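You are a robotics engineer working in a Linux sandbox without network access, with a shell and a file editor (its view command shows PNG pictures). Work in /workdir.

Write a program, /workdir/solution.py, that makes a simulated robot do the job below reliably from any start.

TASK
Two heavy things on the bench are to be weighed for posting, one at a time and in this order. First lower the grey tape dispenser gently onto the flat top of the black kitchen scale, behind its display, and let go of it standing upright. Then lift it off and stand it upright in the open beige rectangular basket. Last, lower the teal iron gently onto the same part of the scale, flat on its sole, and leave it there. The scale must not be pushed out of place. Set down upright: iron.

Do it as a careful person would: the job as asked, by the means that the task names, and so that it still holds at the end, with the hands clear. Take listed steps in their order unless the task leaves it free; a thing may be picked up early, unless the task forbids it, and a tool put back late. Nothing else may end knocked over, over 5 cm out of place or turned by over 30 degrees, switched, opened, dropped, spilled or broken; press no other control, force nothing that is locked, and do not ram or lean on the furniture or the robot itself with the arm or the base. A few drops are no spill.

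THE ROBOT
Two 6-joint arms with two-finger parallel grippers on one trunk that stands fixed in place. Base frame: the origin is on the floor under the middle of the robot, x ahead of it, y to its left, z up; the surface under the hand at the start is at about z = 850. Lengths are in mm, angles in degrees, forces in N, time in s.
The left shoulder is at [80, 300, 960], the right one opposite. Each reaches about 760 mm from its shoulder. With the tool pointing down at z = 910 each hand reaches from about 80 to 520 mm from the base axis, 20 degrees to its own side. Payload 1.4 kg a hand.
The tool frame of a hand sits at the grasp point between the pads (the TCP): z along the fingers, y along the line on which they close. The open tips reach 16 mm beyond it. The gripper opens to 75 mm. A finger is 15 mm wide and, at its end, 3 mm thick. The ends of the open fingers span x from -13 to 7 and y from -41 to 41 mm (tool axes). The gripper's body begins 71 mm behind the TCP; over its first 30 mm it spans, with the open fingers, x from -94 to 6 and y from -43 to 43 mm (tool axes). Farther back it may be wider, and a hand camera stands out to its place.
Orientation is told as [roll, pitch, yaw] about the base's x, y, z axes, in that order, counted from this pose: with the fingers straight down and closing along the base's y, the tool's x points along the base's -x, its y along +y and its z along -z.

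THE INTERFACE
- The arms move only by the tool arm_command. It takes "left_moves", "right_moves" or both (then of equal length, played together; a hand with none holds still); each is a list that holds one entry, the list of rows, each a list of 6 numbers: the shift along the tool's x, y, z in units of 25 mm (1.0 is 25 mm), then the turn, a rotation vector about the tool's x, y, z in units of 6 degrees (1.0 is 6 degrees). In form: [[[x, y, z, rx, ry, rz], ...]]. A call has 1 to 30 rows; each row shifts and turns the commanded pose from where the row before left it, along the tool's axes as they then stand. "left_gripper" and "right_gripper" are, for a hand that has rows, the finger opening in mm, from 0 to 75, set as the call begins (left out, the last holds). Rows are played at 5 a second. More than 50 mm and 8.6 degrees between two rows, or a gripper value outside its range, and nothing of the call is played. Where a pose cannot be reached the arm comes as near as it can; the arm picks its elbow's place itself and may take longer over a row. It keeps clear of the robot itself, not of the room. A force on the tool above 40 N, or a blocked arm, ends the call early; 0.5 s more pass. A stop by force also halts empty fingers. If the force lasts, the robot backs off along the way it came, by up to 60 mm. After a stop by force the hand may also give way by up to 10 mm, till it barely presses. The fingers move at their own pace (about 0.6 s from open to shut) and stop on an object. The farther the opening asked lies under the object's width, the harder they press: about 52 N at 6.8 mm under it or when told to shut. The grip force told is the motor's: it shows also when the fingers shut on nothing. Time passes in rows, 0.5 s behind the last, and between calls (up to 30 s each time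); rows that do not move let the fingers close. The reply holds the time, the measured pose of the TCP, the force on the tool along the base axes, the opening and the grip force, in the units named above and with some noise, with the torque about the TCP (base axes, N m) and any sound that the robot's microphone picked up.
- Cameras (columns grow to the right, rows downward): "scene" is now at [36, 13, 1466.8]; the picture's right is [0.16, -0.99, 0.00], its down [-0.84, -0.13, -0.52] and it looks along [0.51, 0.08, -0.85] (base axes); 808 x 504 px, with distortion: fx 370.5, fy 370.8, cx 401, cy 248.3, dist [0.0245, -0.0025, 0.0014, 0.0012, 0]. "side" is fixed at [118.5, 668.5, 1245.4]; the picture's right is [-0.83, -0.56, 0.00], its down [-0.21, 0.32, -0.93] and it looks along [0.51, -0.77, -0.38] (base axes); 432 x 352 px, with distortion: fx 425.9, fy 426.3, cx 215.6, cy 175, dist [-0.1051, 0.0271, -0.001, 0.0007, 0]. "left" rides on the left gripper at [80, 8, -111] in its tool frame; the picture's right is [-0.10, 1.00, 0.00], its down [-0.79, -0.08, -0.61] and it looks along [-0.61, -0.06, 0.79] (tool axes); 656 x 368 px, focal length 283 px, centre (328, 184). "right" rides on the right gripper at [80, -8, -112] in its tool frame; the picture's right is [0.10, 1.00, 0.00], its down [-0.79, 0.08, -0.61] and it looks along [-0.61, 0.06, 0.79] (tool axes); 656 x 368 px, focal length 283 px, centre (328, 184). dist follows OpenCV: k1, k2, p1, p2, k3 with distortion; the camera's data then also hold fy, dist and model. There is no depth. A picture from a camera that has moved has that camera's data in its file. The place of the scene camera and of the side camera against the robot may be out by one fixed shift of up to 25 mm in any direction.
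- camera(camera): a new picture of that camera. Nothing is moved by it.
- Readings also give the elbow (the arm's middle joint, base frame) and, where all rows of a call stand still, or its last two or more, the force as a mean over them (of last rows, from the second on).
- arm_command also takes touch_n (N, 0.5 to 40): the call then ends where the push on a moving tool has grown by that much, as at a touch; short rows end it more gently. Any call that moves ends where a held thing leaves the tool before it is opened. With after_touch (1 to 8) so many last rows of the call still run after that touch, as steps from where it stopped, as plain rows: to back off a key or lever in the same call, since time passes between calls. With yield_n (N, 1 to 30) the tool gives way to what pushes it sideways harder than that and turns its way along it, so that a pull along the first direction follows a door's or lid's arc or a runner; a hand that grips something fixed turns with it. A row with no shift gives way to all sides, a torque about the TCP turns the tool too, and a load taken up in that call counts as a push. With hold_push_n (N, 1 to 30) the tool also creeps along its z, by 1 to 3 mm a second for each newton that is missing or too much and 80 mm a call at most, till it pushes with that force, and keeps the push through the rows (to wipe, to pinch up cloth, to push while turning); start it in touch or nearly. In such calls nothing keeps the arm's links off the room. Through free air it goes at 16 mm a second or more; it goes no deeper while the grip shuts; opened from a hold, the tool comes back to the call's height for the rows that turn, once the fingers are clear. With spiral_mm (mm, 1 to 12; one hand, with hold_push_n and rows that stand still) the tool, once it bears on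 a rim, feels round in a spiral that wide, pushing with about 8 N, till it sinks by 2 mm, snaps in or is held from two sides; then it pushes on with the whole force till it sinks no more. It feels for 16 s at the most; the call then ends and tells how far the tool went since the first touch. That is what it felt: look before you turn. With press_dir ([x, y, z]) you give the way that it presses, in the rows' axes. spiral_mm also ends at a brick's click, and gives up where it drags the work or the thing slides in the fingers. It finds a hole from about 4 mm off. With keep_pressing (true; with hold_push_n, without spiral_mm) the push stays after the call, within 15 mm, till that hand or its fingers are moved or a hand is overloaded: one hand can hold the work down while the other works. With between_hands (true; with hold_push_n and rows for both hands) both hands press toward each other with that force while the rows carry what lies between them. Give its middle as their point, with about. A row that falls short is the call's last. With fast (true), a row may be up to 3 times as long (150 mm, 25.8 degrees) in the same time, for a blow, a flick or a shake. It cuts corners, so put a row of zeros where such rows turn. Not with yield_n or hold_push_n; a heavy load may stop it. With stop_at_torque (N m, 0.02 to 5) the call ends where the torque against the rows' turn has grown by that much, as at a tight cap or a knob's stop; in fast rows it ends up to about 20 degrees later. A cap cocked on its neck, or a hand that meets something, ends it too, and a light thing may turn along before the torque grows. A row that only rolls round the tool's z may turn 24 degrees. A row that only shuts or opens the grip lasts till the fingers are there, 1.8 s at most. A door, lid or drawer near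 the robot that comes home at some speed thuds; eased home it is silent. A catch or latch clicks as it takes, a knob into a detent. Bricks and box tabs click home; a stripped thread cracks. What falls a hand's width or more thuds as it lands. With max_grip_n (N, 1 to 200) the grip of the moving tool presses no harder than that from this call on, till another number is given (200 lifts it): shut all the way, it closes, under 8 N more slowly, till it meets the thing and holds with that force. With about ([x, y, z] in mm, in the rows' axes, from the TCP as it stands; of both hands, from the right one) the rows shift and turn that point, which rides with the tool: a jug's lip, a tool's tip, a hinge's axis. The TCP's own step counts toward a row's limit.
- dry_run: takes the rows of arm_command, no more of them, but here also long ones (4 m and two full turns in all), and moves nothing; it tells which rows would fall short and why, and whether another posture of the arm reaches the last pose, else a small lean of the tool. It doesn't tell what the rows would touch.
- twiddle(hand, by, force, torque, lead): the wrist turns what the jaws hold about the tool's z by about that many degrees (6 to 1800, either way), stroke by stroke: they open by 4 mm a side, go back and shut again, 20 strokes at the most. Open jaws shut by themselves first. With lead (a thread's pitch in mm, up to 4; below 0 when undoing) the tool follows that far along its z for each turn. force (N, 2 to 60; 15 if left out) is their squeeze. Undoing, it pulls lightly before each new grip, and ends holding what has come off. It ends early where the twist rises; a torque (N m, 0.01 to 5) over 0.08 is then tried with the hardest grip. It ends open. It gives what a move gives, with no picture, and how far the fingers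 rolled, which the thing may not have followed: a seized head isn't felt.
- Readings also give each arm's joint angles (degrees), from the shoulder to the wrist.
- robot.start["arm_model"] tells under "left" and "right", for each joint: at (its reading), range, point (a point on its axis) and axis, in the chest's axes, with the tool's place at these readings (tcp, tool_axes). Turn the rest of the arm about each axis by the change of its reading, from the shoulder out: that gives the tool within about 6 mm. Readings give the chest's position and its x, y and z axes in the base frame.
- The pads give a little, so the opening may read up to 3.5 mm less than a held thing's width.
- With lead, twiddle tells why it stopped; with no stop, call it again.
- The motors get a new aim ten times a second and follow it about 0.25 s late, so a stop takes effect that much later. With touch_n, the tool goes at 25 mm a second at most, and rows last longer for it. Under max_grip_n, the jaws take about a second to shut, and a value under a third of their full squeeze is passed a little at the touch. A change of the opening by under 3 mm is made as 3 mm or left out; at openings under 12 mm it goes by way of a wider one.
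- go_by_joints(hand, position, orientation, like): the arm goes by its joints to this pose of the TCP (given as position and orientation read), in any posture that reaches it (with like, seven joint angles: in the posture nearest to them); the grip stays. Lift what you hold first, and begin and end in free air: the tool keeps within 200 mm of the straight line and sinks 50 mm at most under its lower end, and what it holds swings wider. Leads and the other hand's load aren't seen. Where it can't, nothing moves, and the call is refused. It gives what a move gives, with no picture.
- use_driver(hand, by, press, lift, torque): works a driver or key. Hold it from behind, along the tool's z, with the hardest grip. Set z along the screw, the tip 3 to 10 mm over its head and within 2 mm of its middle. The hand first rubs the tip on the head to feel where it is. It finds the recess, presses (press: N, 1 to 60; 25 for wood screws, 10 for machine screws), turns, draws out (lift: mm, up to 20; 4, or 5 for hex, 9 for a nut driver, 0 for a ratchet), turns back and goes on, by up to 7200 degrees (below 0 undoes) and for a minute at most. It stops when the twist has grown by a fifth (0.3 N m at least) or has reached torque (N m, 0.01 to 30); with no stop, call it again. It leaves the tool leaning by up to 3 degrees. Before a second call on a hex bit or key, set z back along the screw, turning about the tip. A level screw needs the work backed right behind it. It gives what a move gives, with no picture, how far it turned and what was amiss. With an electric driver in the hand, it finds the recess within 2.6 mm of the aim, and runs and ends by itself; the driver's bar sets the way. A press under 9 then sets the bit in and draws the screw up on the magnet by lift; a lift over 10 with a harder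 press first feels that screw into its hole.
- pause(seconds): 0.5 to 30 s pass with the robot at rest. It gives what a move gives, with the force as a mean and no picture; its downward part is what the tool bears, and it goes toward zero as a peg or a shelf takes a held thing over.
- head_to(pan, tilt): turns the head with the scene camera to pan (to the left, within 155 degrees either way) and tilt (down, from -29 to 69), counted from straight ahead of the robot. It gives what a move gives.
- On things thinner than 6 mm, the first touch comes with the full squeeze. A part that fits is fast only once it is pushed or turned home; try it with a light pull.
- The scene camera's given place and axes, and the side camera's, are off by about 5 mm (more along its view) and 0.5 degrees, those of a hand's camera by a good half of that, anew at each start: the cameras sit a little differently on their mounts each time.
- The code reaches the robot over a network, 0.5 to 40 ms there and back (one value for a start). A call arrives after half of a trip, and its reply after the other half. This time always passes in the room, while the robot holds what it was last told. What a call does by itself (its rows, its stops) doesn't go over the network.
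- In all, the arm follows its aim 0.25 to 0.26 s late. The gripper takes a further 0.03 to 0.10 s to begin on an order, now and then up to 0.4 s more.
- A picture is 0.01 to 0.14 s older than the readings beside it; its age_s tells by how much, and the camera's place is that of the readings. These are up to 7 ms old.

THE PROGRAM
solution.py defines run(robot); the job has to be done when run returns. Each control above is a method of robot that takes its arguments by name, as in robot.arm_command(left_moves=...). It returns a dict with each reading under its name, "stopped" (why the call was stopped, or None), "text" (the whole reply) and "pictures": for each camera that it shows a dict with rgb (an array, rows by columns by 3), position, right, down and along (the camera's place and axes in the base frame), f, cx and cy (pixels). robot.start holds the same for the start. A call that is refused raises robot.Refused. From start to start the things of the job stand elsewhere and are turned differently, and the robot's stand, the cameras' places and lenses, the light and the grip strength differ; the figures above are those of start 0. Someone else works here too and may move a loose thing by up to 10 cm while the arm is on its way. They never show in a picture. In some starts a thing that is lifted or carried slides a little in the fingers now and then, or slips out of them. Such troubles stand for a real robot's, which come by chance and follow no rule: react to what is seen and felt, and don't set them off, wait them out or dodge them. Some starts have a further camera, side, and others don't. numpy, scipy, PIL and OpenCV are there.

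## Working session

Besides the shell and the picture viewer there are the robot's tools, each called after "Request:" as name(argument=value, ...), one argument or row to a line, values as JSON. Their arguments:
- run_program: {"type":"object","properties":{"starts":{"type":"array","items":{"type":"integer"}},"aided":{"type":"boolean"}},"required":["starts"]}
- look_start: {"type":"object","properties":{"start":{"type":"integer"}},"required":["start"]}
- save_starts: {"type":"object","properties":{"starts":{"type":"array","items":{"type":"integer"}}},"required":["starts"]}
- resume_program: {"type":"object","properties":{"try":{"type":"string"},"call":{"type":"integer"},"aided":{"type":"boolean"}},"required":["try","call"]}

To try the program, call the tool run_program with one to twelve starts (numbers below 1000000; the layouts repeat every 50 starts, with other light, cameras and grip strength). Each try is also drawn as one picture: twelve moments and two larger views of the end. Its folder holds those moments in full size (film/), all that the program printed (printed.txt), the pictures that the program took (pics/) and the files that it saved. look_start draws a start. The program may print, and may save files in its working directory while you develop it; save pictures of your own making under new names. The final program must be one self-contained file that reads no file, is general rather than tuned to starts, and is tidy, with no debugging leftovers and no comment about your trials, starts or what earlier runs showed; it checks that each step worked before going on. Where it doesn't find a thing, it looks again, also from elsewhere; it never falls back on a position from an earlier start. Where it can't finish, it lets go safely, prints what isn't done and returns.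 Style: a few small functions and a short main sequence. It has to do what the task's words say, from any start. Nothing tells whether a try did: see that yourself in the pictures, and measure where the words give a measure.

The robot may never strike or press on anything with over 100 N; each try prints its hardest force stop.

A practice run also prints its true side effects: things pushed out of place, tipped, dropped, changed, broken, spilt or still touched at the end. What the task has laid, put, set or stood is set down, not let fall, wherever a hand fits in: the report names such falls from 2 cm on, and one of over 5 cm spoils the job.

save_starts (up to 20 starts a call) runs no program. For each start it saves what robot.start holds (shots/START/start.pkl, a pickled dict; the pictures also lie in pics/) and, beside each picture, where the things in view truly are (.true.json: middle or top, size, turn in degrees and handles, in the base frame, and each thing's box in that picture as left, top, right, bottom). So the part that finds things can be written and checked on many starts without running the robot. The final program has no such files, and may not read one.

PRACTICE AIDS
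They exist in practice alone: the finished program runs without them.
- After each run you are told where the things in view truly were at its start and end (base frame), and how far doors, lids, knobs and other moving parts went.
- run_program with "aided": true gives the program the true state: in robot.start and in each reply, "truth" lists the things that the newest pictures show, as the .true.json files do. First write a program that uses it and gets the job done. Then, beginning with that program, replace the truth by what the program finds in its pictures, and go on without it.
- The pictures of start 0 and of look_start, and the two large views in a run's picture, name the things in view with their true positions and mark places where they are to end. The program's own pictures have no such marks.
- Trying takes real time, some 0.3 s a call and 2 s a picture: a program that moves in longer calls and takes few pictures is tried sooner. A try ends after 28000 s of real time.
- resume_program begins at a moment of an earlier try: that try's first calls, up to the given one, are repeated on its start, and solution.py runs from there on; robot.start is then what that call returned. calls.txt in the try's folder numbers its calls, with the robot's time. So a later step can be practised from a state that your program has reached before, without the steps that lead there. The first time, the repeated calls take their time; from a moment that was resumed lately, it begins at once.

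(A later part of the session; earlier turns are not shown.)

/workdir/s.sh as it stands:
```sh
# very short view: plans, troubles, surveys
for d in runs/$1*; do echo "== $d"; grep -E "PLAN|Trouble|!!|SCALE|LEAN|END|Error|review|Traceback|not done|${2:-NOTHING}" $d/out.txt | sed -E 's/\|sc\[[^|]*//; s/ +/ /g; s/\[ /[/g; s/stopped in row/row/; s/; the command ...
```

```bash
cd /workdir && cat src/see.py
```

```text
from plan import *
# ---------------------------------------------------------------- seeing

# log(red/green), log(green/blue) and log brightness against those of the bench top; then their spreads
COLOURS = {'wood': (0, 0, 0, .04, .09, .45), 'shade': (.05, .1, -.8, .07, .2, .4),
           'beige': (-.09, -.13, -.05, .035, .075, .4), 'tape': (-.2, -.11, .1, .045, .09, .4), 'olive': (-.15, .12, -.15, .04, .11, .4),
           'grey': (-.28, -.52, -.2, .06, .09, .33), 'black': (-.24, -.48, -1.35, .11, .22, .33),
           'white': (-.27, -.5, .5, .06, .08, .25), 'teal': (-.65, -.5, 0, .14, .08, .4),
           'deep': (-1.6, -.55, -.7, .35, .12, .5), 'yellow': (-.12, .95, 0, .08, .35, .4), 'pink': (.35, -.8, .3, .15, .15, .4)}


def colour_chances(log, close_up, woods):
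    """For each colour of a part, a map of the chance that a pixel shows it; `woods` gathers this camera's views of the bench's colour."""
    hue = np.dstack([log[..., 0] - log[..., 1], log[..., 1] - log[..., 2], log.mean(2)])
    wood = (np.abs(hue[..., 0] - .33) < .17) & (np.abs(hue[..., 1] - .65) < .33) & (hue[..., 2] > 3.9)
    woods.append(np.median(hue[wood], 0) if wood.mean() > .03 else np.float32([.28, .5, 4.7]))
    hue -= np.r_[np.median(woods, 0)[:2], woods[-1][2]]
    like = {name: (1 + (((hue - np.float32(c[:3])) / np.float32(c[3:])) ** 2).sum(2) / 6) ** -4.5 / float(np.prod(c[3:])) ** .5
            for name, c in COLOURS.items()}
    total = sum(like.values())
    p = {name: value / total for name, value in like.items()}
    return dict(p, display=p['white'] + p['grey'] + p['teal'], grey=p['grey'] + p['white'] + .8 * close_up * p['black'],
                handle=p['grey'] + p['white'], beige=p['beige'] + p['tape'], tape=p['tape'] + p['olive'], plate=p['black'] + close_up * p['grey'], finger=1 / (1 + np.exp(5 * (hue[..., 2] + .75))))


class View:
    """An undistorted picture with its camera's pose; `hidden` marks pixels that tell nothing."""

    def __init__(self, picture, woods=None):
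        self.focal = np.array([picture['f'], picture.get('fy', picture['f'])], float)
        self.centre = np.array([picture['cx'], picture['cy']], float)
        self.rgb = np.ascontiguousarray(picture['rgb'])
        if 'dist' in picture:
            matrix = np.vstack([np.c_[np.diag(self.focal), self.centre], [0, 0, 1]])
            self.rgb = cv2.undistort(self.rgb, matrix, np.array(picture['dist'], float))
        axes = np.array([picture['right'], picture['down'], picture['along']]).T
        self.told = self.pose = frame(picture['position'], Rotation.from_matrix(axes).as_rotvec())
        self.log = np.log(cv2.GaussianBlur(self.rgb.astype(np.float32), (0, 0), 0.7) + 6)
        self.chance = colour_chances(self.log, 'dist' not in picture, [] if woods is None else woods)
        self.hidden = np.zeros(self.rgb.shape[:2], np.uint8)

    def pixels(self, camera_points):
        return camera_points[..., :2] / np.maximum(camera_points[..., 2:], 1) * self.focal + self.centre

    def project(self, points):
        return self.pixels(apply(inv(self.pose), points))

    def rays(self, pixels):
        return np.c_[(pixels - self.centre) / self.focal, np.ones(len(pixels))]

    def hide(self, parts, T, margin):
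        for part in parts:
            points = apply(inv(self.pose) @ T, part.points)
            if points[:, 2].max() > 8:
                hull = cv2.convexHull(self.pixels(points).clip(-9999, 9999).astype(np.int32))
                cv2.fillConvexPoly(self.hidden, hull, 1)
                cv2.polylines(self.hidden, [hull], True, 1, 2 * margin)


def sample(image, pixels, outside=0):
    u, v = (pixels[..., i].astype(np.float32) for i in (0, 1))
    return cv2.remap(image, u, v, cv2.INTER_LINEAR, borderValue=outside)


def first_hits(view, parts, T, pixels):
    """Index of the part that each pixel shows, -1 for none."""
    camera = inv(T) @ view.pose
    rays = view.rays(pixels) @ camera[:3, :3].T
    depth, index = np.full(len(rays), np.inf), np.full(len(rays), -1)
    for i, part in enumerate(parts):
        slope = rays @ part.planes[:, :3].T
        t = -(part.planes @ camera[:, 3]) / np.where(slope == 0, 1e-9, slope)
        enter, leave = np.where(slope < 0, t, 0).max(1), np.where(slope >= 0, t, np.inf).min(1)
        hit = (enter < leave) & (enter > 0) & (enter < depth)
        depth[hit], index[hit] = enter[hit], i
    return index


def outline(view, parts, T):
    """Points (camera frame) where a colour of the thing ends, their normals in the picture, and that colour."""
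    points, normals, owner = [np.zeros((0, 3))], [np.zeros((0, 2))], [np.zeros(0, int)]
    for i, part in enumerate(parts):
        corners = apply(inv(view.pose) @ T, part.points)
        if corners[:, 2].min() < 8:
            continue
        a = corners[cv2.convexHull(view.pixels(corners).astype(np.float32), returnPoints=False)[:, 0]]
        b = np.roll(a, -1, 0)
        side = view.pixels(b) - view.pixels(a)
        length = np.linalg.norm(side, axis=1) + 1e-9
        ends = np.r_[0, np.cumsum(length)]
        along = np.arange(1.2, ends[-1], 2.5)
        k = np.searchsorted(ends, along) - 1
        t = ((along - ends[k]) / length[k])[:, None]
        t = t * a[k, 2:] / (t * a[k, 2:] + (1 - t) * b[k, 2:])
        points.append(a[k] * (1 - t) + b[k] * t)
        normals.append((side / length[:, None])[k, ::-1] * [1, -1])
        owner.append(np.full(len(k), i))
    points, normals, owner = map(np.concatenate, (points, normals, owner))
    pixels = view.pixels(points)
    keep = ((pixels > 3) & (pixels < np.array(view.hidden.shape[::-1]) - 4)).all(1)
    keep[keep] = view.hidden[tuple(pixels[keep, ::-1].round().astype(int).T)] == 0
    points, normals, owner, pixels = points[keep], normals[keep], owner[keep], pixels[keep]
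    colours = np.array([part.colour for part in parts] + [''])
    keep = first_hits(view, parts, T, pixels - .5 * normals) == owner
    keep &= colours[first_hits(view, parts, T, pixels + .8 * normals)] != colours[owner]
    return points[keep], normals[keep], colours[owner[keep]]


def seek_edges(view, points, normals, colours, reach):
    """For each outline point the offset (pixels) to the place where its colour is seen to end, and a weight."""
    steps = np.arange(-2.5 * reach - 3, 2.5 * reach + 3.01, .5)
    pixels = view.pixels(points)[:, None] + steps[:, None] * normals[:, None]
    profile = np.zeros(pixels.shape[:2], np.float32)
    for colour in set(colours):
        profile[colours == colour] = sample(view.chance[colour], pixels[colours == colour])
    taps = np.arange(-4, 5) if reach < 3 else np.arange(-6, 7)
    kernel = -np.sign(taps) * (1 - np.abs(taps) / (taps[-1] + 1.5))
    kernel /= kernel.clip(0).sum()
    drop = ndimage.correlate1d(profile, kernel, axis=1, mode='nearest').clip(0)
    inside = ndimage.correlate1d(profile, kernel.clip(0), axis=1, mode='nearest')
    change = np.linalg.norm(ndimage.correlate1d(sample(view.log, pixels), kernel, axis=1, mode='nearest'), axis=2)
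    like = np.maximum(drop, .8 * inside * change / (change + .25)) ** 4
    if reach < 2:
        contrast = np.linalg.norm(np.gradient(sample(view.rgb.astype(np.float32), pixels), axis=1), axis=2)
        like = np.sqrt(like * like.max(1, keepdims=True)) * (contrast / (contrast.max(1, keepdims=True) + 2)) ** 4
    like = like * (sample(view.hidden, pixels, 1) == 0) * np.exp(-.5 * (steps / reach) ** 2)
    peak = like * (np.abs(steps - steps[like.argmax(1), None]) < 2.1)
    return (peak * steps).sum(1) / (peak.sum(1) + 1e-9), like.max(1) / (like.max(1) + .03)


def fit(view, parts, T, doubt, start=None):
    """Move the pose T, whose covariance is `doubt`, till the outline lies on the seen edges.

    Returns the pose, its covariance, the share of the outline that matches, and the number of outline points."""
    change = np.zeros(6) if start is None else offset(start, T)
    reach = None
    while True:
        found = displaced(T, change)
        points, normals, colours = outline(view, parts, found)
        if len(points) < 12:
            return found, doubt, 0.0, len(points)
        scaled = normals * view.focal / points[:, 2:]
        push = np.c_[scaled, -(scaled * points[:, :2]).sum(1) / points[:, 2]] @ view.pose[:3, :3].T
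        J = np.c_[push, np.cross(apply(view.pose, points) - found[:3, 3], push)]
        reach = np.clip(1.5 * np.sqrt((J @ doubt * J).sum(1).mean()), 3, 20 if start is None else 6) if reach is None else .7 * reach
        offsets, weights = seek_edges(view, points, normals, colours, max(reach, 1.5))
        step = np.zeros(6)
        for _ in range(6):
            w = weights / (1 + ((offsets - J @ step) / (.6 * max(reach, 1.5))) ** 2) / (1.5 * max(reach, 2)) ** 2
            left = inv(J.T @ (J * w[:, None]) + inv(doubt))
            step = left @ (J.T @ (w * offsets) - inv(doubt) @ change)
        change = change + step
        if reach < 1.2:
            return displaced(T, change), left, float(np.mean(weights * (np.abs(offsets - J @ step) < 1.5))), len(points)


def slide(view, parts, T, radius, stiff_height=1e4):
    """Slide the thing over its level by up to `radius` mm to where its colours fit best.

    Returns that pose, and the pixels that speak for it less those against it as a share of its area."""
    corners = apply(T, np.concatenate([part.points for part in parts]))
    middle = corners.mean(0)
    depth = apply(inv(view.pose), [middle])[0, 2]
    size = np.array(view.hidden.shape[::-1])
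    low, high = (f(view.project(corners), 0).clip(-size // 4, size + size // 4) for f in (np.min, np.max))
    if depth < 30 or (high - low).min() < 4:
        return T, 0.0
    stride = max(1.0, np.sqrt((high - low).prod()) / 36)
    low, high = low - 4 * stride, high + 4 * stride
    extra = int(min(radius * view.focal[0] / depth, size[1]) / stride)
    cells = np.mgrid[-extra:(high - low)[1] // stride + 1 + extra, -extra:(high - low)[0] // stride + 1 + extra]
    pixels = low + stride * np.dstack(cells[::-1])
    inner = pixels[extra:pixels.shape[0] - extra, extra:pixels.shape[1] - extra]
    colours = np.array([part.colour for part in parts] + [''])
    shown = colours[first_hits(view, parts, T, inner.reshape(-1, 2))].reshape(inner.shape[:2])
    chance = {colour: sample(view.chance[colour], pixels) for colour in set(colours) - {'', 'handle'}}
    own, clear = np.minimum(sum(chance.values()), 1), sample(view.hidden, pixels, 1) == 0
    votes = sum(cv2.matchTemplate((p + 1.2 * own - 1) * clear, np.float32(shown == colour), cv2.TM_CCORR)
                for colour, p in chance.items())
    around = ndimage.binary_dilation(shown != '', iterations=4) & (shown == '')
    votes -= cv2.matchTemplate(1.5 * own * clear, np.float32(around), cv2.TM_CCORR)
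    offset = (np.array(np.unravel_index(votes.argmax(), votes.shape))[::-1] - extra) * stride
    ray = view.pose[:3, :3] @ view.rays(view.project([middle]) + offset)[0]
    weighted = ray * [1, 1, stiff_height]
    moved = view.pose[:3, 3] + ray * (weighted @ (middle - view.pose[:3, 3])) / (weighted @ ray) - middle
    area = np.float32(np.isin(shown, list(chance)))
    seen = cv2.matchTemplate(np.float32(clear), area, cv2.TM_CCORR).ravel()[votes.argmax()]
    return shift(*moved) @ T, float(votes.max() / max(1, seen, area.sum() / 2))


def likely_places(view, parts, count=4):
    """Places over the bench where the thing's two main colours gather."""
    xs, ys = np.arange(250, 930, 6.0), np.arange(-650, 500, 6.0)
    x, y = grid(xs, ys)
    pixels = view.project(np.c_[x, y, np.full(len(x), BENCH + 30)]).reshape(len(xs), len(ys), 2)
    amount = 1
    for colour in list(dict.fromkeys(part.colour for part in parts if part.colour != 'handle'))[:2]:
        chance = ndimage.grey_opening(sample(view.chance[colour], pixels) * (sample(view.hidden, pixels, 1) == 0), 2)
        amount = amount * (ndimage.gaussian_filter(chance, 5) - ndimage.gaussian_filter(chance, 16)).clip(0)
    peaks = np.flatnonzero(amount == ndimage.maximum_filter(amount, 15))
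    return [(x[k], y[k]) for k in peaks[np.argsort(-amount.ravel()[peaks])][:count]]


def rate(view, parts, T, doubt):
    """Fit a thing near T; returns the pose, and a score from its outline and its colours."""
    T, _, matched, count = fit(view, parts, T, doubt)
    return T, (slide(view, parts, T, 0)[1] + matched) * min(1, count / 60)


def rest_doubt(T):
    """Covariance of a pose at rest that is only roughly known."""
    return spread((5, 5, 3), (3, 3, 8)) if lean_of(T) > 2 else spread((5, 5, .1), (.1, .1, 8))


def search(view, name, places):
    """Look for a thing all over the bench; returns the pose that fits best."""
    parts, results = SHAPES[name], []
    spots = likely_places(view, parts)
    for heading in range(0, 360, 40):
        guesses = [standing(x, y, BENCH + 6, heading + more) for x, y in spots for more in (0, 10, 20, 30)]
        T, _ = max((slide(view, parts, T, 50) for T in guesses), key=lambda found: found[1])
        for height in (0, RIM) if support_at(T, places) == 'basket' else (0,):
            rest = slide(view, parts, resting(name, shift(z=height) @ T, places), 25 + height / 2)[0]
            results.append(rate(view, parts, rest, rest_doubt(rest)))
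    return max(results, key=lambda found: found[1])[0]
```

Request:
run_program(
  starts=[53,57,61,63,64,65,67,68,69],
  aided=true,
)

```text
start 53: the program ran to its end; ended at 231 s after 112 calls; force stops 0; side effects: none; picture: runs/038_start53/film.png
truly, at the start (base frame, mm): tape dispenser middle [352.0, 125.0, 886.0], turned -96.0 degrees; kitchen scale pan top [478.0, -50.0, 868.0], turned -90.0 degrees; scrap basket top [687.0, 166.0, 856.0], turned -13.0 degrees; iron middle [462.0, -304.0, 926.0], turned -140.0 degrees; felt square middle [442.0, 388.0, 851.0], its own corners [[350.0, 498.0, 851.0], [331.0, 302.0, 851.0], [528.0, 282.0, 852.0], [548.0, 478.0, 851.0]], 100% lying open; kitchen scale tare button middle [374.0, -105.0, 869.0], slid to -0.0 (shut 0.0, open 2.0); iron heat dial middle [450.0, -314.0, 929.0], turned to 0.0 degrees (shut 0.0, open 270.0); kitchen scale middle [460.0, -50.0, 859.0], turned -90.0 degrees; scrap basket middle [687.0, 166.0, 885.0], turned -13.0 degrees; tailors chalk drawer middle [536.0, -3.0, 688.0], slid to 0.0 (shut 0.0, open 382.0); linen square middle [715.0, 386.0, 851.0], its own corners [[606.0, 483.0, 852.0], [615.0, 288.0, 851.0], [812.0, 296.0, 853.0], [803.0, 490.0, 853.0]], 100% lying open; drum carder crank middle [546.0, 670.0, 996.0], turned to 0.0 degrees (shut 0.0, open 360.0)
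truly, at the end (base frame, mm): tape dispenser middle [682.0, 167.0, 892.0], turned -14.0 degrees; kitchen scale pan top [478.0, -50.0, 868.0], turned -90.0 degrees; scrap basket top [687.0, 166.0, 856.0], turned -13.0 degrees; iron middle [475.0, -45.0, 944.0], turned -96.0 degrees; foil board middle [170.0, -700.0, 852.0], turned -180.0 degrees; felt square middle [442.0, 388.0, 851.0], its own corners [[350.0, 498.0, 851.0], [331.0, 302.0, 851.0], [528.0, 282.0, 852.0], [548.0, 478.0, 851.0]], 100% lying open; embossing mill crank middle [50.0, -783.0, 1001.0], turned to 0.0 degrees (shut 0.0, open 1080.0); drum carder crank middle [546.0, 670.0, 996.0], turned to 0.0 degrees (shut 0.0, open 360.0); foil board middle [-70.0, -700.0, 852.0], turned -180.0 degrees; embossing mill bed middle [150.0, -900.0, 885.0], slid to 0.0 (shut 0.0, open 200.0); drum carder drum middle [650.0, 670.0, 960.0], turned to 0.0 degrees (shut 0.0, open 360.0)
truly, parts that move: kitchen scale tare button slides from 0 (shut) to 2 (open) mm: -0 at the start, -0 to -0 on the way, -0 at the end; iron heat dial turns from 0 (shut) to 270 (open) degrees: 0 at the start, 0 to 0 on the way, 0 at the end; tailors chalk drawer slides from 0 (shut) to 382 (open) mm: 0 at the start, 0 to 0 on the way, 0 at the end; drum carder crank turns from 0 (shut) to 360 (open) degrees: 0 at the start, 0 to 0 on the way, 0 at the end; drum carder drum turns from 0 (shut) to 360 (open) degrees: 0 at the start, 0 to 0 on the way, 0 at the end; embossing mill crank turns from 0 (shut) to 1080 (open) degrees: 0 at the start, 0 to 0 on the way, 0 at the end; embossing mill bed slides from 0 (shut) to 200 (open) mm: 0 at the start, 0 to 0 on the way, 0 at the end; big beads drawer slides from 0 (shut) to 382 (open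) mm: 0 at the start, 0 to 0 on the way, 0 at the end

start 57: the program ran to its end; ended at 573 s after 391 calls; force stops 0; side effects: none; picture: runs/038_start57/film.png
truly, at the start (base frame, mm): tape dispenser middle [368.0, 162.0, 886.0], turned 1.0 degrees; kitchen scale pan top [478.0, 0.0, 868.0], turned -90.0 degrees; scrap basket top [758.0, 173.0, 856.0], turned -135.0 degrees; iron middle [362.0, -258.0, 926.0], turned -76.0 degrees; iron heat dial middle [366.0, -273.0, 929.0], turned to 0.0 degrees (shut 0.0, open 270.0); felt square middle [442.0, 438.0, 851.0], its own corners [[350.0, 548.0, 851.0], [331.0, 352.0, 851.0], [528.0, 332.0, 852.0], [548.0, 528.0, 851.0]], 100% lying open; kitchen scale tare button middle [374.0, -55.0, 869.0], slid to -0.0 (shut 0.0, open 2.0); kitchen scale middle [460.0, 0.0, 859.0], turned -90.0 degrees; linen square middle [715.0, 436.0, 851.0], its own corners [[606.0, 533.0, 852.0], [615.0, 338.0, 851.0], [812.0, 346.0, 853.0], [803.0, 540.0, 853.0]], 100% lying open; tailors chalk drawer middle [536.0, 47.0, 688.0], slid to 0.0 (shut 0.0, open 382.0); scrap basket middle [758.0, 173.0, 885.0], turned -135.0 degrees
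truly, at the end (base frame, mm): tape dispenser middle [762.0, 171.0, 892.0], turned -170.0 degrees; kitchen scale pan top [478.0, 0.0, 868.0], turned -90.0 degrees; iron middle [487.0, 7.0, 944.0], turned -81.0 degrees; foil board middle [170.0, -650.0, 852.0], turned -180.0 degrees; embossing mill crank middle [50.0, -733.0, 1001.0], turned to 0.0 degrees (shut 0.0, open 1080.0); felt square middle [442.0, 438.0, 851.0], its own corners [[350.0, 548.0, 851.0], [331.0, 352.0, 851.0], [528.0, 332.0, 852.0], [548.0, 528.0, 851.0]], 100% lying open; drum carder crank middle [546.0, 720.0, 996.0], turned to 0.0 degrees (shut 0.0, open 360.0); embossing mill bed middle [150.0, -850.0, 885.0], slid to 0.0 (shut 0.0, open 200.0); foil board middle [-70.0, -650.0, 852.0], turned -180.0 degrees; embossing mill pattern roll middle [50.0, -850.0, 916.0], turned to 0.0 degrees (shut 0.0, open 360.0)
truly, parts that move: iron heat dial turns from 0 (shut) to 270 (open) degrees: 0 at the start, 0 to 0 on the way, 0 at the end; kitchen scale tare button slides from 0 (shut) to 2 (open) mm: -0 at the start, -0 to -0 on the way, -0 at the end; tailors chalk drawer slides from 0 (shut) to 382 (open) mm: 0 at the start, 0 to 0 on the way, 0 at the end; drum carder crank turns from 0 (shut) to 360 (open) degrees: 0 at the start, 0 to 0 on the way, 0 at the end; embossing mill crank turns from 0 (shut) to 1080 (open) degrees: 0 at the start, 0 to 0 on the way, 0 at the end; embossing mill bed slides from 0 (shut) to 200 (open) mm: 0 at the start, 0 to 0 on the way, 0 at the end; embossing mill pattern roll turns from 0 (shut) to 360 (open) degrees: 0 at the start, 0 to 0 on the way, 0 at the end; big beads drawer slides from 0 (shut) to 382 (open) mm: 0 at the start, 0 to 0 on the way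, 0 at the end

start 61: the program ran to its end; ended at 910 s after 528 calls; force stops 0; side effects: none; picture: runs/038_start61/film.png
truly, at the start (base frame, mm): tape dispenser middle [419.0, 150.0, 886.0], turned 13.0 degrees; kitchen scale pan top [478.0, 0.0, 868.0], turned -90.0 degrees; scrap basket top [683.0, 185.0, 856.0], turned -180.0 degrees; iron middle [398.0, -243.0, 926.0], turned 84.0 degrees; iron heat dial middle [400.0, -228.0, 929.0], turned to 0.0 degrees (shut 0.0, open 270.0); felt square middle [442.0, 438.0, 851.0], its own corners [[350.0, 548.0, 851.0], [331.0, 352.0, 851.0], [528.0, 332.0, 852.0], [548.0, 528.0, 851.0]], 100% lying open; kitchen scale tare button middle [374.0, -55.0, 869.0], slid to -0.0 (shut 0.0, open 2.0); kitchen scale middle [460.0, 0.0, 859.0], turned -90.0 degrees; scrap basket middle [683.0, 185.0, 885.0], turned -180.0 degrees; linen square middle [715.0, 436.0, 851.0], its own corners [[606.0, 533.0, 852.0], [615.0, 338.0, 851.0], [812.0, 346.0, 853.0], [803.0, 540.0, 853.0]], 100% lying open; tailors chalk drawer middle [536.0, 47.0, 688.0], slid to 0.0 (shut 0.0, open 382.0)
truly, at the end (base frame, mm): tape dispenser middle [665.0, 192.0, 892.0], turned 2.0 degrees; scrap basket top [677.0, 183.0, 856.0], turned -180.0 degrees; iron middle [480.0, 5.0, 944.0], turned 89.0 degrees; foil board middle [170.0, -650.0, 852.0], turned -180.0 degrees; felt square middle [442.0, 438.0, 851.0], its own corners [[350.0, 548.0, 851.0], [331.0, 352.0, 851.0], [528.0, 332.0, 852.0], [548.0, 528.0, 851.0]], 100% lying open; drum carder crank middle [546.0, 720.0, 996.0], turned to 0.0 degrees (shut 0.0, open 360.0); embossing mill bed middle [150.0, -850.0, 885.0], slid to 0.0 (shut 0.0,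 open 200.0)
truly, parts that move: iron heat dial turns from 0 (shut) to 270 (open) degrees: 0 at the start, 0 to 0 on the way, 0 at the end; kitchen scale tare button slides from 0 (shut) to 2 (open) mm: -0 at the start, -0 to -0 on the way, -0 at the end; tailors chalk drawer slides from 0 (shut) to 382 (open) mm: 0 at the start, 0 to 0 on the way, 0 at the end; drum carder crank turns from 0 (shut) to 360 (open) degrees: 0 at the start, 0 to 0 on the way, 0 at the end; big beads drawer slides from 0 (shut) to 382 (open) mm: 0 at the start, 0 to 0 on the way, 0 at the end; embossing mill bed slides from 0 (shut) to 200 (open) mm: 0 at the start, 0 to 0 on the way, 0 at the end

start 63: the program ran to its end; ended at 945 s after 646 calls; force stops 0; side effects: none; picture: runs/038_start63/film.png
truly, at the start (base frame, mm): tape dispenser middle [458.0, 205.0, 886.0], turned -119.0 degrees; kitchen scale pan top [578.0, 0.0, 868.0], turned -90.0 degrees; scrap basket top [731.0, 204.0, 856.0], turned 170.0 degrees; iron middle [501.0, -294.0, 926.0], turned 148.0 degrees; iron heat dial middle [488.0, -286.0, 929.0], turned to 0.0 degrees (shut 0.0, open 270.0); felt square middle [542.0, 438.0, 851.0], its own corners [[450.0, 548.0, 851.0], [431.0, 352.0, 851.0], [628.0, 332.0, 852.0], [648.0, 528.0, 851.0]], 100% lying open; foil board middle [270.0, -650.0, 852.0], turned -180.0 degrees; kitchen scale middle [560.0, 0.0, 859.0], turned -90.0 degrees; scrap basket middle [731.0, 204.0, 885.0], turned 170.0 degrees; kitchen scale tare button middle [474.0, -55.0, 869.0], slid to -0.0 (shut 0.0, open 2.0); tailors chalk drawer middle [636.0, 47.0, 688.0], slid to 0.0 (shut 0.0, open 382.0); foil board middle [30.0, -650.0, 852.0], turned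 -180.0 degrees; linen square middle [815.0, 436.0, 851.0], its own corners [[706.0, 533.0, 852.0], [715.0, 338.0, 851.0], [912.0, 346.0, 853.0], [903.0, 540.0, 853.0]], 100% lying open
truly, at the end (base frame, mm): tape dispenser middle [618.0, -23.0, 904.0], turned -180.0 degrees; kitchen scale pan top [578.0, 0.0, 868.0], turned -90.0 degrees; scrap basket top [731.0, 204.0, 856.0], turned 170.0 degrees; iron middle [501.0, -294.0, 926.0], turned 148.0 degrees; embossing mill crank middle [150.0, -733.0, 1001.0], turned to 0.0 degrees (shut 0.0, open 1080.0); foil board middle [270.0, -650.0, 852.0], turned -180.0 degrees; iron heat dial middle [488.0, -286.0, 929.0], turned to 0.0 degrees (shut 0.0, open 270.0); embossing mill bed middle [250.0, -850.0, 885.0], slid to 0.0 (shut 0.0, open 200.0); felt square middle [542.0, 438.0, 851.0], its own corners [[450.0, 548.0, 851.0], [431.0, 352.0, 851.0], [628.0, 332.0, 852.0], [648.0, 528.0, 851.0]], 100% lying open
truly, parts that move: iron heat dial turns from 0 (shut) to 270 (open) degrees: 0 at the start, 0 to 0 on the way, 0 at the end; kitchen scale tare button slides from 0 (shut) to 2 (open) mm: -0 at the start, -0 to -0 on the way, -0 at the end; tailors chalk drawer slides from 0 (shut) to 382 (open) mm: 0 at the start, 0 to 0 on the way, 0 at the end; embossing mill bed slides from 0 (shut) to 200 (open) mm: 0 at the start, 0 to 0 on the way, 0 at the end; big beads drawer slides from 0 (shut) to 382 (open) mm: 0 at the start, 0 to 0 on the way, 0 at the end; drum carder crank turns from 0 (shut) to 360 (open) degrees: 0 at the start, 0 to 0 on the way, 0 at the end; embossing mill crank turns from 0 (shut) to 1080 (open) degrees: 0 at the start, 0 to 0 on the way, 0 at the end

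start 64: the program ran to its end; ended at 276 s after 159 calls; force stops 0; side effects: none; picture: runs/038_start64/film.png
truly, at the start (base frame, mm): tape dispenser middle [356.0, 38.0, 886.0], turned 179.0 degrees; kitchen scale pan top [478.0, -150.0, 868.0], turned -90.0 degrees; scrap basket top [686.0, 43.0, 856.0], turned 175.0 degrees; iron middle [530.0, -468.0, 926.0], turned -104.0 degrees; felt square middle [442.0, 288.0, 851.0], its own corners [[350.0, 398.0, 851.0], [331.0, 202.0, 851.0], [528.0, 182.0, 852.0], [548.0, 378.0, 851.0]], 100% lying open; kitchen scale tare button middle [374.0, -205.0, 869.0], slid to -0.0 (shut 0.0, open 2.0); kitchen scale middle [460.0, -150.0, 859.0], turned -90.0 degrees; iron heat dial middle [526.0, -483.0, 929.0], turned to 0.0 degrees (shut 0.0, open 270.0); tailors chalk drawer middle [536.0, -103.0, 688.0], slid to 0.0 (shut 0.0, open 382.0); linen square middle [715.0, 286.0, 851.0], its own corners [[606.0, 383.0, 852.0], [615.0, 188.0, 851.0], [812.0, 196.0, 853.0], [803.0, 390.0, 853.0]], 100% lying open; drum carder crank middle [546.0, 570.0, 996.0], turned to 0.0 degrees (shut 0.0, open 360.0); drum carder drum middle [650.0, 570.0, 960.0], turned to 0.0 degrees (shut 0.0, open 360.0); scrap basket middle [686.0, 43.0, 885.0], turned 175.0 degrees; big beads drawer middle [536.0, -103.0, 510.0], slid to 0.0 (shut 0.0, open 382.0)
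truly, at the end (base frame, mm): tape dispenser middle [700.0, 30.0, 892.0], turned 173.0 degrees; kitchen scale pan top [478.0, -150.0, 868.0], turned -90.0 degrees; iron middle [476.0, -148.0, 944.0], turned -91.0 degrees; drum carder crank middle [546.0, 570.0, 996.0], turned to 0.0 degrees (shut 0.0, open 360.0); foil board middle [170.0, -800.0, 852.0], turned -180.0 degrees; felt square middle [442.0, 288.0, 851.0], its own corners [[350.0, 398.0, 851.0], [331.0, 202.0, 851.0], [528.0, 182.0, 852.0], [548.0, 378.0, 851.0]], 100% lying open; wool feed board middle [470.0, 770.0, 862.0], turned -90.0 degrees; kitchen scale tare button middle [374.0, -205.0, 869.0], slid to -0.0 (shut 0.0, open 2.0); drum carder drum middle [650.0, 570.0, 960.0], turned to 0.0 degrees (shut 0.0, open 360.0); embossing mill crank middle [50.0, -883.0, 1001.0], turned to 0.0 degrees (shut 0.0, open 1080.0); iron heat dial middle [476.0, -163.0, 947.0], turned to 0.0 degrees (shut 0.0, open 270.0)
truly, parts that move: kitchen scale tare button slides from 0 (shut) to 2 (open) mm: -0 at the start, -0 to -0 on the way, -0 at the end; iron heat dial turns from 0 (shut) to 270 (open) degrees: 0 at the start, 0 to 0 on the way, 0 at the end; tailors chalk drawer slides from 0 (shut) to 382 (open) mm: 0 at the start, 0 to 0 on the way, 0 at the end; drum carder crank turns from 0 (shut) to 360 (open) degrees: 0 at the start, 0 to 0 on the way, 0 at the end; drum carder drum turns from 0 (shut) to 360 (open) degrees: 0 at the start, 0 to 0 on the way, 0 at the end; big beads drawer slides from 0 (shut) to 382 (open) mm: 0 at the start, 0 to 0 on the way, 0 at the end; embossing mill crank turns from 0 (shut) to 1080 (open) degrees: 0 at the start, 0 to 0 on the way, 0 at the end

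start 65: the program ran to its end; ended at 647 s after 300 calls; force stops 0; side effects: none; picture: runs/038_start65/film.png
truly, at the start (base frame, mm): tape dispenser middle [382.0, 112.0, 886.0], turned -68.0 degrees; kitchen scale pan top [478.0, -100.0, 868.0], turned -90.0 degrees; scrap basket top [735.0, 95.0, 856.0], turned 81.0 degrees; iron middle [470.0, -365.0, 926.0], turned -44.0 degrees; felt square middle [442.0, 338.0, 851.0], its own corners [[350.0, 448.0, 851.0], [331.0, 252.0, 851.0], [528.0, 232.0, 852.0], [548.0, 428.0, 851.0]], 100% lying open; kitchen scale tare button middle [374.0, -155.0, 869.0], slid to -0.0 (shut 0.0, open 2.0); iron heat dial middle [481.0, -375.0, 929.0], turned to 0.0 degrees (shut 0.0, open 270.0); kitchen scale middle [460.0, -100.0, 859.0], turned -90.0 degrees; linen square middle [715.0, 336.0, 851.0], its own corners [[606.0, 433.0, 852.0], [615.0, 238.0, 851.0], [812.0, 246.0, 853.0], [803.0, 440.0, 853.0]], 100% lying open; drum carder crank middle [546.0, 620.0, 996.0], turned to 0.0 degrees (shut 0.0, open 360.0); tailors chalk drawer middle [536.0, -53.0, 688.0], slid to 0.0 (shut 0.0, open 382.0); scrap basket middle [735.0, 95.0, 885.0], turned 81.0 degrees; drum carder drum middle [650.0, 620.0, 960.0], turned to 0.0 degrees (shut 0.0, open 360.0)
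truly, at the end (base frame, mm): tape dispenser middle [741.0, 111.0, 892.0], turned 171.0 degrees; kitchen scale pan top [478.0, -100.0, 868.0], turned -90.0 degrees; iron middle [470.0, -365.0, 926.0], turned -44.0 degrees; iron heat dial middle [481.0, -375.0, 929.0], turned to 0.0 degrees (shut 0.0, open 270.0); drum carder crank middle [546.0, 620.0, 996.0], turned to 0.0 degrees (shut 0.0, open 360.0); foil board middle [170.0, -750.0, 852.0], turned -180.0 degrees; felt square middle [442.0, 338.0, 851.0], its own corners [[350.0, 448.0, 851.0], [331.0, 252.0, 851.0], [528.0, 232.0, 852.0], [548.0, 428.0, 851.0]], 100% lying open; wool feed board middle [470.0, 820.0, 862.0], turned -90.0 degrees; drum carder drum middle [650.0, 620.0, 960.0], turned to 0.0 degrees (shut 0.0, open 360.0); kitchen scale tare button middle [374.0, -155.0, 869.0], slid to -0.0 (shut 0.0, open 2.0)
truly, parts that move: kitchen scale tare button slides from 0 (shut) to 2 (open) mm: -0 at the start, -0 to -0 on the way, -0 at the end; iron heat dial turns from 0 (shut) to 270 (open) degrees: 0 at the start, 0 to 0 on the way, 0 at the end; drum carder crank turns from 0 (shut) to 360 (open) degrees: 0 at the start, 0 to 0 on the way, 0 at the end; tailors chalk drawer slides from 0 (shut) to 382 (open) mm: 0 at the start, 0 to 0 on the way, 0 at the end; drum carder drum turns from 0 (shut) to 360 (open) degrees: 0 at the start, 0 to 0 on the way, 0 at the end; embossing mill crank turns from 0 (shut) to 1080 (open) degrees: 0 at the start, 0 to 0 on the way, 0 at the end; big beads drawer slides from 0 (shut) to 382 (open) mm: 0 at the start, 0 to 0 on the way, 0 at the end

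start 67: the program ran to its end; ended at 773 s after 684 calls; force stops 0; side effects: none; picture: runs/038_start67/film.png
truly, at the start (base frame, mm): tape dispenser middle [455.0, 143.0, 886.0], turned -177.0 degrees; kitchen scale pan top [528.0, -100.0, 868.0], turned -90.0 degrees; scrap basket top [753.0, 114.0, 856.0], turned 92.0 degrees; iron middle [585.0, -406.0, 926.0], turned -28.0 degrees; felt square middle [492.0, 338.0, 851.0], its own corners [[400.0, 448.0, 851.0], [381.0, 252.0, 851.0], [578.0, 232.0, 852.0], [598.0, 428.0, 851.0]], 100% lying open; kitchen scale tare button middle [424.0, -155.0, 869.0], slid to -0.0 (shut 0.0, open 2.0); kitchen scale middle [510.0, -100.0, 859.0], turned -90.0 degrees; iron heat dial middle [598.0, -413.0, 929.0], turned to 0.0 degrees (shut 0.0, open 270.0); tailors chalk drawer middle [586.0, -53.0, 688.0], slid to 0.0 (shut 0.0, open 382.0); linen square middle [765.0, 336.0, 851.0], its own corners [[656.0, 433.0, 852.0], [665.0, 238.0, 851.0], [862.0, 246.0, 853.0], [853.0, 440.0, 853.0]], 100% lying open; scrap basket middle [753.0, 114.0, 885.0], turned 92.0 degrees; drum carder drum middle [700.0, 620.0, 960.0], turned to 0.0 degrees (shut 0.0, open 360.0)
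truly, at the end (base frame, mm): tape dispenser middle [764.0, 122.0, 892.0], turned 180.0 degrees; scrap basket top [761.0, 116.0, 856.0], turned 90.0 degrees; iron middle [530.0, -95.0, 944.0], turned 85.0 degrees; foil board middle [220.0, -750.0, 852.0], turned -180.0 degrees; embossing mill crank middle [100.0, -833.0, 1001.0], turned to 0.0 degrees (shut 0.0, open 1080.0); drum carder crank middle [596.0, 620.0, 996.0], turned to 0.0 degrees (shut 0.0, open 360.0); felt square middle [492.0, 338.0, 851.0], its own corners [[400.0, 448.0, 851.0], [381.0, 252.0, 851.0], [578.0, 232.0, 852.0], [598.0, 428.0, 851.0]], 100% lying open
truly, parts that move: kitchen scale tare button slides from 0 (shut) to 2 (open) mm: -0 at the start, -0 to -0 on the way, -0 at the end; iron heat dial turns from 0 (shut) to 270 (open) degrees: 0 at the start, 0 to 0 on the way, 0 at the end; tailors chalk drawer slides from 0 (shut) to 382 (open) mm: 0 at the start, 0 to 0 on the way, 0 at the end; drum carder drum turns from 0 (shut) to 360 (open) degrees: 0 at the start, 0 to 0 on the way, 0 at the end; embossing mill crank turns from 0 (shut) to 1080 (open) degrees: 0 at the start, 0 to 0 on the way, 0 at the end; drum carder crank turns from 0 (shut) to 360 (open) degrees: 0 at the start, 0 to 0 on the way, 0 at the end; big beads drawer slides from 0 (shut) to 382 (open) mm: 0 at the start, 0 to 0 on the way, 0 at the end

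start 68: the program ran to its end; ended at 282 s after 173 calls; force stops 0; side effects: none; picture: runs/038_start68/film.png
truly, at the start (base frame, mm): tape dispenser middle [399.0, 72.0, 886.0], turned -134.0 degrees; kitchen scale pan top [478.0, -100.0, 868.0], turned -90.0 degrees; scrap basket top [743.0, 53.0, 856.0], turned -53.0 degrees; iron middle [489.0, -292.0, 926.0], turned -178.0 degrees; felt square middle [442.0, 338.0, 851.0], its own corners [[350.0, 448.0, 851.0], [331.0, 252.0, 851.0], [528.0, 232.0, 852.0], [548.0, 428.0, 851.0]], 100% lying open; iron heat dial middle [474.0, -293.0, 929.0], turned to 0.0 degrees (shut 0.0, open 270.0); kitchen scale tare button middle [374.0, -155.0, 869.0], slid to -0.0 (shut 0.0, open 2.0); kitchen scale middle [460.0, -100.0, 859.0], turned -90.0 degrees; linen square middle [715.0, 336.0, 851.0], its own corners [[606.0, 433.0, 852.0], [615.0, 238.0, 851.0], [812.0, 246.0, 853.0], [803.0, 440.0, 853.0]], 100% lying open; drum carder crank middle [546.0, 620.0, 996.0], turned to 0.0 degrees (shut 0.0, open 360.0); foil board middle [170.0, -750.0, 852.0], turned -180.0 degrees; drum carder drum middle [650.0, 620.0, 960.0], turned to 0.0 degrees (shut 0.0, open 360.0); scrap basket middle [743.0, 53.0, 885.0], turned -53.0 degrees; tailors chalk drawer middle [536.0, -53.0, 688.0], slid to 0.0 (shut 0.0, open 382.0)
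truly, at the end (base frame, mm): tape dispenser middle [747.0, 57.0, 892.0], turned 151.0 degrees; iron middle [475.0, -107.0, 944.0], turned -94.0 degrees; drum carder crank middle [546.0, 620.0, 996.0], turned to 0.0 degrees (shut 0.0, open 360.0); foil board middle [170.0, -750.0, 852.0], turned -180.0 degrees; felt square middle [442.0, 338.0, 851.0], its own corners [[350.0, 448.0, 851.0], [331.0, 252.0, 851.0], [528.0, 232.0, 852.0], [548.0, 428.0, 851.0]], 100% lying open; wool feed board middle [470.0, 820.0, 862.0], turned -90.0 degrees; drum carder drum middle [650.0, 620.0, 960.0], turned to 0.0 degrees (shut 0.0, open 360.0); kitchen scale tare button middle [374.0, -155.0, 869.0], slid to -0.0 (shut 0.0, open 2.0)
truly, parts that move: iron heat dial turns from 0 (shut) to 270 (open) degrees: 0 at the start, 0 to 0 on the way, 0 at the end; kitchen scale tare button slides from 0 (shut) to 2 (open) mm: -0 at the start, -0 to -0 on the way, -0 at the end; drum carder crank turns from 0 (shut) to 360 (open) degrees: 0 at the start, 0 to 0 on the way, 0 at the end; drum carder drum turns from 0 (shut) to 360 (open) degrees: 0 at the start, 0 to 0 on the way, 0 at the end; tailors chalk drawer slides from 0 (shut) to 382 (open) mm: 0 at the start, 0 to 0 on the way, 0 at the end; big beads drawer slides from 0 (shut) to 382 (open) mm: 0 at the start, 0 to 0 on the way, 0 at the end; embossing mill crank turns from 0 (shut) to 1080 (open) degrees: 0 at the start, 0 to 0 on the way, 0 at the end

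start 69: the program ran to its end; ended at 244 s after 161 calls; force stops 0; side effects: none; picture: runs/038_start69/film.png
truly, at the start (base frame, mm): tape dispenser middle [469.0, 129.0, 886.0], turned 125.0 degrees; kitchen scale pan top [528.0, -50.0, 868.0], turned -90.0 degrees; scrap basket top [714.0, 159.0, 856.0], turned -2.0 degrees; iron middle [493.0, -299.0, 926.0], turned -14.0 degrees; felt square middle [492.0, 388.0, 851.0], its own corners [[400.0, 498.0, 851.0], [381.0, 302.0, 851.0], [578.0, 282.0, 852.0], [598.0, 478.0, 851.0]], 100% lying open; iron heat dial middle [508.0, -303.0, 929.0], turned to 0.0 degrees (shut 0.0, open 270.0); kitchen scale tare button middle [424.0, -105.0, 869.0], slid to -0.0 (shut 0.0, open 2.0); kitchen scale middle [510.0, -50.0, 859.0], turned -90.0 degrees; scrap basket middle [714.0, 159.0, 885.0], turned -2.0 degrees; linen square middle [765.0, 386.0, 851.0], its own corners [[656.0, 483.0, 852.0], [665.0, 288.0, 851.0], [862.0, 296.0, 853.0], [853.0, 490.0, 853.0]], 100% lying open; tailors chalk drawer middle [586.0, -3.0, 688.0], slid to 0.0 (shut 0.0, open 382.0); drum carder crank middle [596.0, 670.0, 996.0], turned to 0.0 degrees (shut 0.0, open 360.0)
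truly, at the end (base frame, mm): tape dispenser middle [712.0, 158.0, 892.0], turned 176.0 degrees; iron middle [528.0, -43.0, 944.0], turned 89.0 degrees; foil board middle [220.0, -700.0, 852.0], turned -180.0 degrees; embossing mill crank middle [100.0, -783.0, 1001.0], turned to 0.0 degrees (shut 0.0, open 1080.0); felt square middle [492.0, 388.0, 851.0], its own corners [[400.0, 498.0, 851.0], [381.0, 302.0, 851.0], [578.0, 282.0, 852.0], [598.0, 478.0, 851.0]], 100% lying open; drum carder crank middle [596.0, 670.0, 996.0], turned to 0.0 degrees (shut 0.0, open 360.0); foil board middle [-20.0, -700.0, 852.0], turned -180.0 degrees; embossing mill bed middle [200.0, -900.0, 885.0], slid to 0.0 (shut 0.0, open 200.0); embossing mill pattern roll middle [100.0, -900.0, 916.0], turned to 0.0 degrees (shut 0.0, open 360.0)
truly, parts that move: iron heat dial turns from 0 (shut) to 270 (open) degrees: 0 at the start, 0 to 0 on the way, 0 at the end; kitchen scale tare button slides from 0 (shut) to 2 (open) mm: -0 at the start, -0 to -0 on the way, -0 at the end; tailors chalk drawer slides from 0 (shut) to 382 (open) mm: 0 at the start, 0 to 0 on the way, 0 at the end; drum carder crank turns from 0 (shut) to 360 (open) degrees: 0 at the start, 0 to 0 on the way, 0 at the end; embossing mill bed slides from 0 (shut) to 200 (open) mm: 0 at the start, 0 to 0 on the way, 0 at the end; embossing mill crank turns from 0 (shut) to 1080 (open) degrees: 0 at the start, 0 to 0 on the way, 0 at the end; embossing mill pattern roll turns from 0 (shut) to 360 (open) degrees: 0 at the start, 0 to 0 on the way, 0 at the end; big beads drawer slides from 0 (shut) to 382 (open) mm: 0 at the start, 0 to 0 on the way, 0 at the end
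```

```bash
cd /workdir && sh s.sh 038_start57; sh s.sh 038_start61; sh s.sh 038_start63
```

```text
== runs/038_start57
PLAN left D ['scale', 'basket'] 1.17 [2 0 22] 10 spot [18 0] 85
PLAN left D ['basket'] 0.77 [34 0 67] 66 spot [4 -0] -36
Trouble: the basket is not where it was.
PLAN left D ['basket'] 0.75 [34 0 67] 66 spot [-4 0] -36
Trouble: the basket is not where it was.
PLAN left D ['basket'] 0.75 [34 0 67] 66 spot [-4 0] -36
Trouble: the basket is not where it was.
PLAN left D ['basket'] 0.75 [34 0 67] 66 spot [-4 -0] -36
PLAN right iron ['scale'] 0.08 [6.1 0.7 126 ] 28 spot [18 -0] -80
END 573.0
== runs/038_start61
PLAN left D ['scale', 'basket'] 0.48 [2 0 22] 30 spot [18 -0] 0
PLAN left D ['basket'] 0.41 [8 0 25] 47 spot [-12 -0] 0
Trouble: the basket is not where it was.
PLAN left D ['basket'] 0.41 [8 0 25] 47 spot [-12 0] 0
Trouble: the basket is not where it was.
PLAN left D ['basket'] 0.41 [8 0 25] 47 spot [-12 -0] 0
Trouble: the basket is not where it was.
PLAN left D ['basket'] 0.41 [8 0 25] 47 spot [-12 -0] 0
Trouble: the basket is not where it was.
PLAN left D ['basket'] 0.41 [8 0 25] 47 spot [-12 -0] 0
Trouble: the basket is not where it was.
PLAN left D ['basket'] 0.41 [8 0 25] 47 spot [-12 0] 0
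Trouble: the basket is not where it was.
PLAN left D ['basket'] 0.4 [2 0 22] 40 spot [-12 0] 0
 !! 600.3 stopped (left hand): the held thing left the tool
Trouble: stopped (left hand): the held thing left the tool
PLAN left D ['basket'] 0.39 [2 0 22] 40 spot [-8 6] 0
Trouble: the basket is not where it was.
PLAN left D ['basket'] 0.39 [2 0 22] 40 spot [-8 6] 0
PLAN right iron ['scale'] 0.06 [13.3 -1 120.6] 41 spot [18 0] 90
 review ('iron', 0.43, 0.43, False, array([0., 0]))
 !! 820.4 row 7 (right hand): the held thing left the tool
Trouble: the held thing left the tool.
Trouble: the iron is not in the hand.
PLAN right iron ['scale'] 0.06 [13.3 -1 120.6] 41 spot [18 0] 90
 review ('iron', 0.51, 0.51, False, array([0., 0]))
END 909.8
== runs/038_start63
PLAN left D ['scale', 'basket'] 0.44 [16 0 27] 47 spot [18 0] 180
PLAN left D ['basket'] 0.16 [22 0 32] 53 spot [-4 0] 0
 review ('D', 0.35, 0.35, False, array([0., 0]))
Trouble: the basket is not where it was.
PLAN left D ['basket'] 0.16 [22 0 32] 53 spot [-4 -0] 0
 review ('D', 0.42, 0.42, False, array([0., 0]))
Trouble: the basket is not where it was.
PLAN left D ['basket'] 0.18 [22 0 32] 53 spot [-4 -0] 0
 review ('D', 0.47, 0.47, False, array([0., 0]))
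Trouble: the basket is not where it was.
PLAN left D ['basket'] 0.19 [22 0 32] 53 spot [-4 0] 0
 review ('D', 0.43, 0.43, False, array([0., 0]))
Trouble: the basket is not where it was.
PLAN left D ['basket'] 0.19 [22 0 32] 53 spot [-4 -0] 0
 review ('D', 0.44, 0.44, False, array([0., 0]))
Trouble: the basket is not where it was.
PLAN left D ['basket'] 0.19 [22 0 32] 53 spot [-4 0] 0
 review ('D', 0.44, 0.44, False, array([0., 0]))
Trouble: the basket is not where it was.
PLAN left D ['basket'] 0.19 [22 0 32] 53 spot [-4 0] 0
 review ('D', 0.45, 0.45, False, array([0., 0]))
Trouble: the basket is not where it was.
PLAN left D ['basket'] 0.19 [22 0 32] 53 spot [-4 0] 0
 review ('D', 0.44, 0.44, False, array([0., 0]))
Trouble: the basket is not where it was.
PLAN left D ['basket'] 0.19 [22 0 32] 53 spot [-4 0] 0
 review ('D', 0.49, 0.49, False, array([0., 0]))
Trouble: the basket is not where it was.
PLAN left D ['basket'] 0.19 [22 0 32] 53 spot [-4 0] 0
 review ('D', 0.46, 0.46, False, array([0., 0]))
Trouble: the basket is not where it was.
Trouble: the D could not be stood on the basket.
END 945.3
```

```bash
cd /workdir && sh s.sh 038_start65; sh s.sh 038_start67; sh s.sh 038_start64; sh s.sh 038_start68;  sh s.sh 038_start69; sh s.sh 038_start53; cat o.sh
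```

```text
== runs/038_start65
PLAN turn 5.84 0.9 [2 0 22] 10
PLAN left D ['scale', 'basket'] 0.92 [10 0 23] 40 spot [18 -0] 125
PLAN left D ['basket'] 0.86 [34 0 67] 66 spot [16 0] 90
PLAN right D ['basket'] 213.26 [34 0 67] 66 spot [-16 0] 132
 review ('D', -0.31, -0.14, False, array([90., 0]))
Trouble: the D is not where it was.
PLAN right D ['basket'] 224.9 [34 0 67] 66 spot [-16 0] 132
 review ('D', -0.29, -0.15, False, array([90., 0]))
Trouble: the D is not where it was.
PLAN right D ['basket'] 225.19 [34 0 67] 66 spot [-16 -0] 132
 review ('D', -0.32, -0.16, False, array([90., 0]))
Trouble: the D is not where it was.
PLAN right D ['basket'] 222.78 [34 0 67] 66 spot [-16 0] 132
 review ('D', -0.31, -0.17, False, array([90., 0]))
Trouble: the D is not where it was.
PLAN right D ['basket'] 224.59 [34 0 67] 66 spot [-16 0] 132
 review ('D', -0.32, -0.18, False, array([90., 0]))
Trouble: the D is not where it was.
PLAN right D ['basket'] 218.0 [34 0 67] 66 spot [-16 -0] 132
 review ('D', -0.43, -0.25, False, array([60., 0]))
Trouble: the D is not where it was.
PLAN right D ['basket'] 199.65 [34 0 67] 66 spot [-16 0] 132
 review ('D', -0.45, -0.25, False, array([90., 0]))
Trouble: the D is not where it was.
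PLAN right D ['basket'] 200.62 [34 0 67] 66 spot [-16 0] 132
 review ('D', -0.44, -0.28, False, array([90., 0]))
Trouble: the D is not where it was.
PLAN right D ['basket'] 201.54 [34 0 67] 66 spot [-16 -0] 132
 review ('D', -0.42, -0.25, False, array([90., 0]))
Trouble: the D is not where it was.
Trouble: the D could not be stood on the basket.
END 646.8
== runs/038_start67
PLAN left D ['scale', 'basket'] 0.89 [10 0 23] 40 spot [18 0] 125
 review ('D', -0.06, 1.04, np.True_, array([56., 10]))
Trouble: the D is not where it was.
PLAN left D ['scale', 'basket'] 0.9 [16 0 27] 47 spot [18 0] 120
PLAN left D ['basket'] 0.87 [34 0 67] 66 spot [-4 0] -90
Trouble: the D does not go into the basket.
PLAN left D ['basket'] 0.87 [34 0 67] 66 spot [8 0] -90
Trouble: the D does not go into the basket.
PLAN left D ['basket'] 0.86 [34 0 67] 66 spot [-16 0] -90
Trouble: the D does not go into the basket.
PLAN left D ['basket'] 0.86 [34 0 67] 66 spot [-12 0] -90
PLAN right iron ['scale'] 0.1 [13.3 -1 120.6] 41 spot [18 -0] 85
 review ('iron', 0.17, 0.41, False, array([28., 1]))
 review ('iron', 0.13, 0.13, False, array([0., 0]))
END 773.4
== runs/038_start64
PLAN left D ['scale', 'basket'] 0.19 [10 0 23] 40 spot [18 0] 120
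 review ('D', -0.94, -0.67, False, array([60., 3]))
Trouble: the D is not where it was.
PLAN left D ['scale', 'basket'] 0.36 [16 0 27] 47 spot [18 -0] 120
PLAN left D ['basket'] 0.19 [22 0 32] 53 spot [4 -6] 180
 review ('D', 0.6, 0.6, False, array([0., 0]))
PLAN right iron ['scale'] 0.06 [20.8 1.8 124.2] 22 spot [18 0] -90
END 276.2
== runs/038_start68
PLAN left D ['scale', 'basket'] 0.61 [10 0 23] 40 spot [18 -0] 180
 review ('D', 0.66, 0.66, False, array([0., 0]))
 !! 49.7 row 9 (left hand): the held thing left the tool
Trouble: the held thing left the tool.
Trouble: the D is not in the hand.
PLAN left D ['scale', 'basket'] 0.64 [10 0 23] 40 spot [18 0] 125
PLAN left D ['basket'] 0.6 [34 0 67] 66 spot [-0 -6] 24
PLAN right iron ['scale'] 0.07 [15.9 1 120.8] 33 spot [18 0] -95
END 282.0
== runs/038_start69
PLAN left D ['scale', 'basket'] 0.19 [10 0 23] 40 spot [18 0] 120
PLAN left D ['basket'] 0.13 [16 0 27] 47 spot [-4 0] 180
PLAN right iron ['scale'] 0.12 [13.3 -2 120.8] 42 spot [18 -0] 90
END 243.5
== runs/038_start53
PLAN left D ['scale', 'basket'] 0.45 [2 0 22] 40 spot [18 0] -90
PLAN left D ['basket'] 0.43 [8 0 25] 47 spot [12 0] 180
PLAN right iron ['scale'] 0.06 [17 1 121.1] 25 spot [18 0] -95
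END 231.0
# short view of a run's log: o.sh RUN [exclude pattern]
for d in runs/$1*; do echo "== $d"; grep -v -E "${2:-NOTHING}" $d/out.txt | sed -E 's/\|sc\[[^|]*//; s/\|ba\[[^|S]*//; s/ +/ /g; s/\[ /[/g; s/stopped in row/row/; s/; the commanded pose.*//; s/dispenser/D/g; s/ x ?[0-9.]+ d\[[^]]*\]//; s/\. / /g; s/\.\]/]/g' | cut -c1-150; done
```

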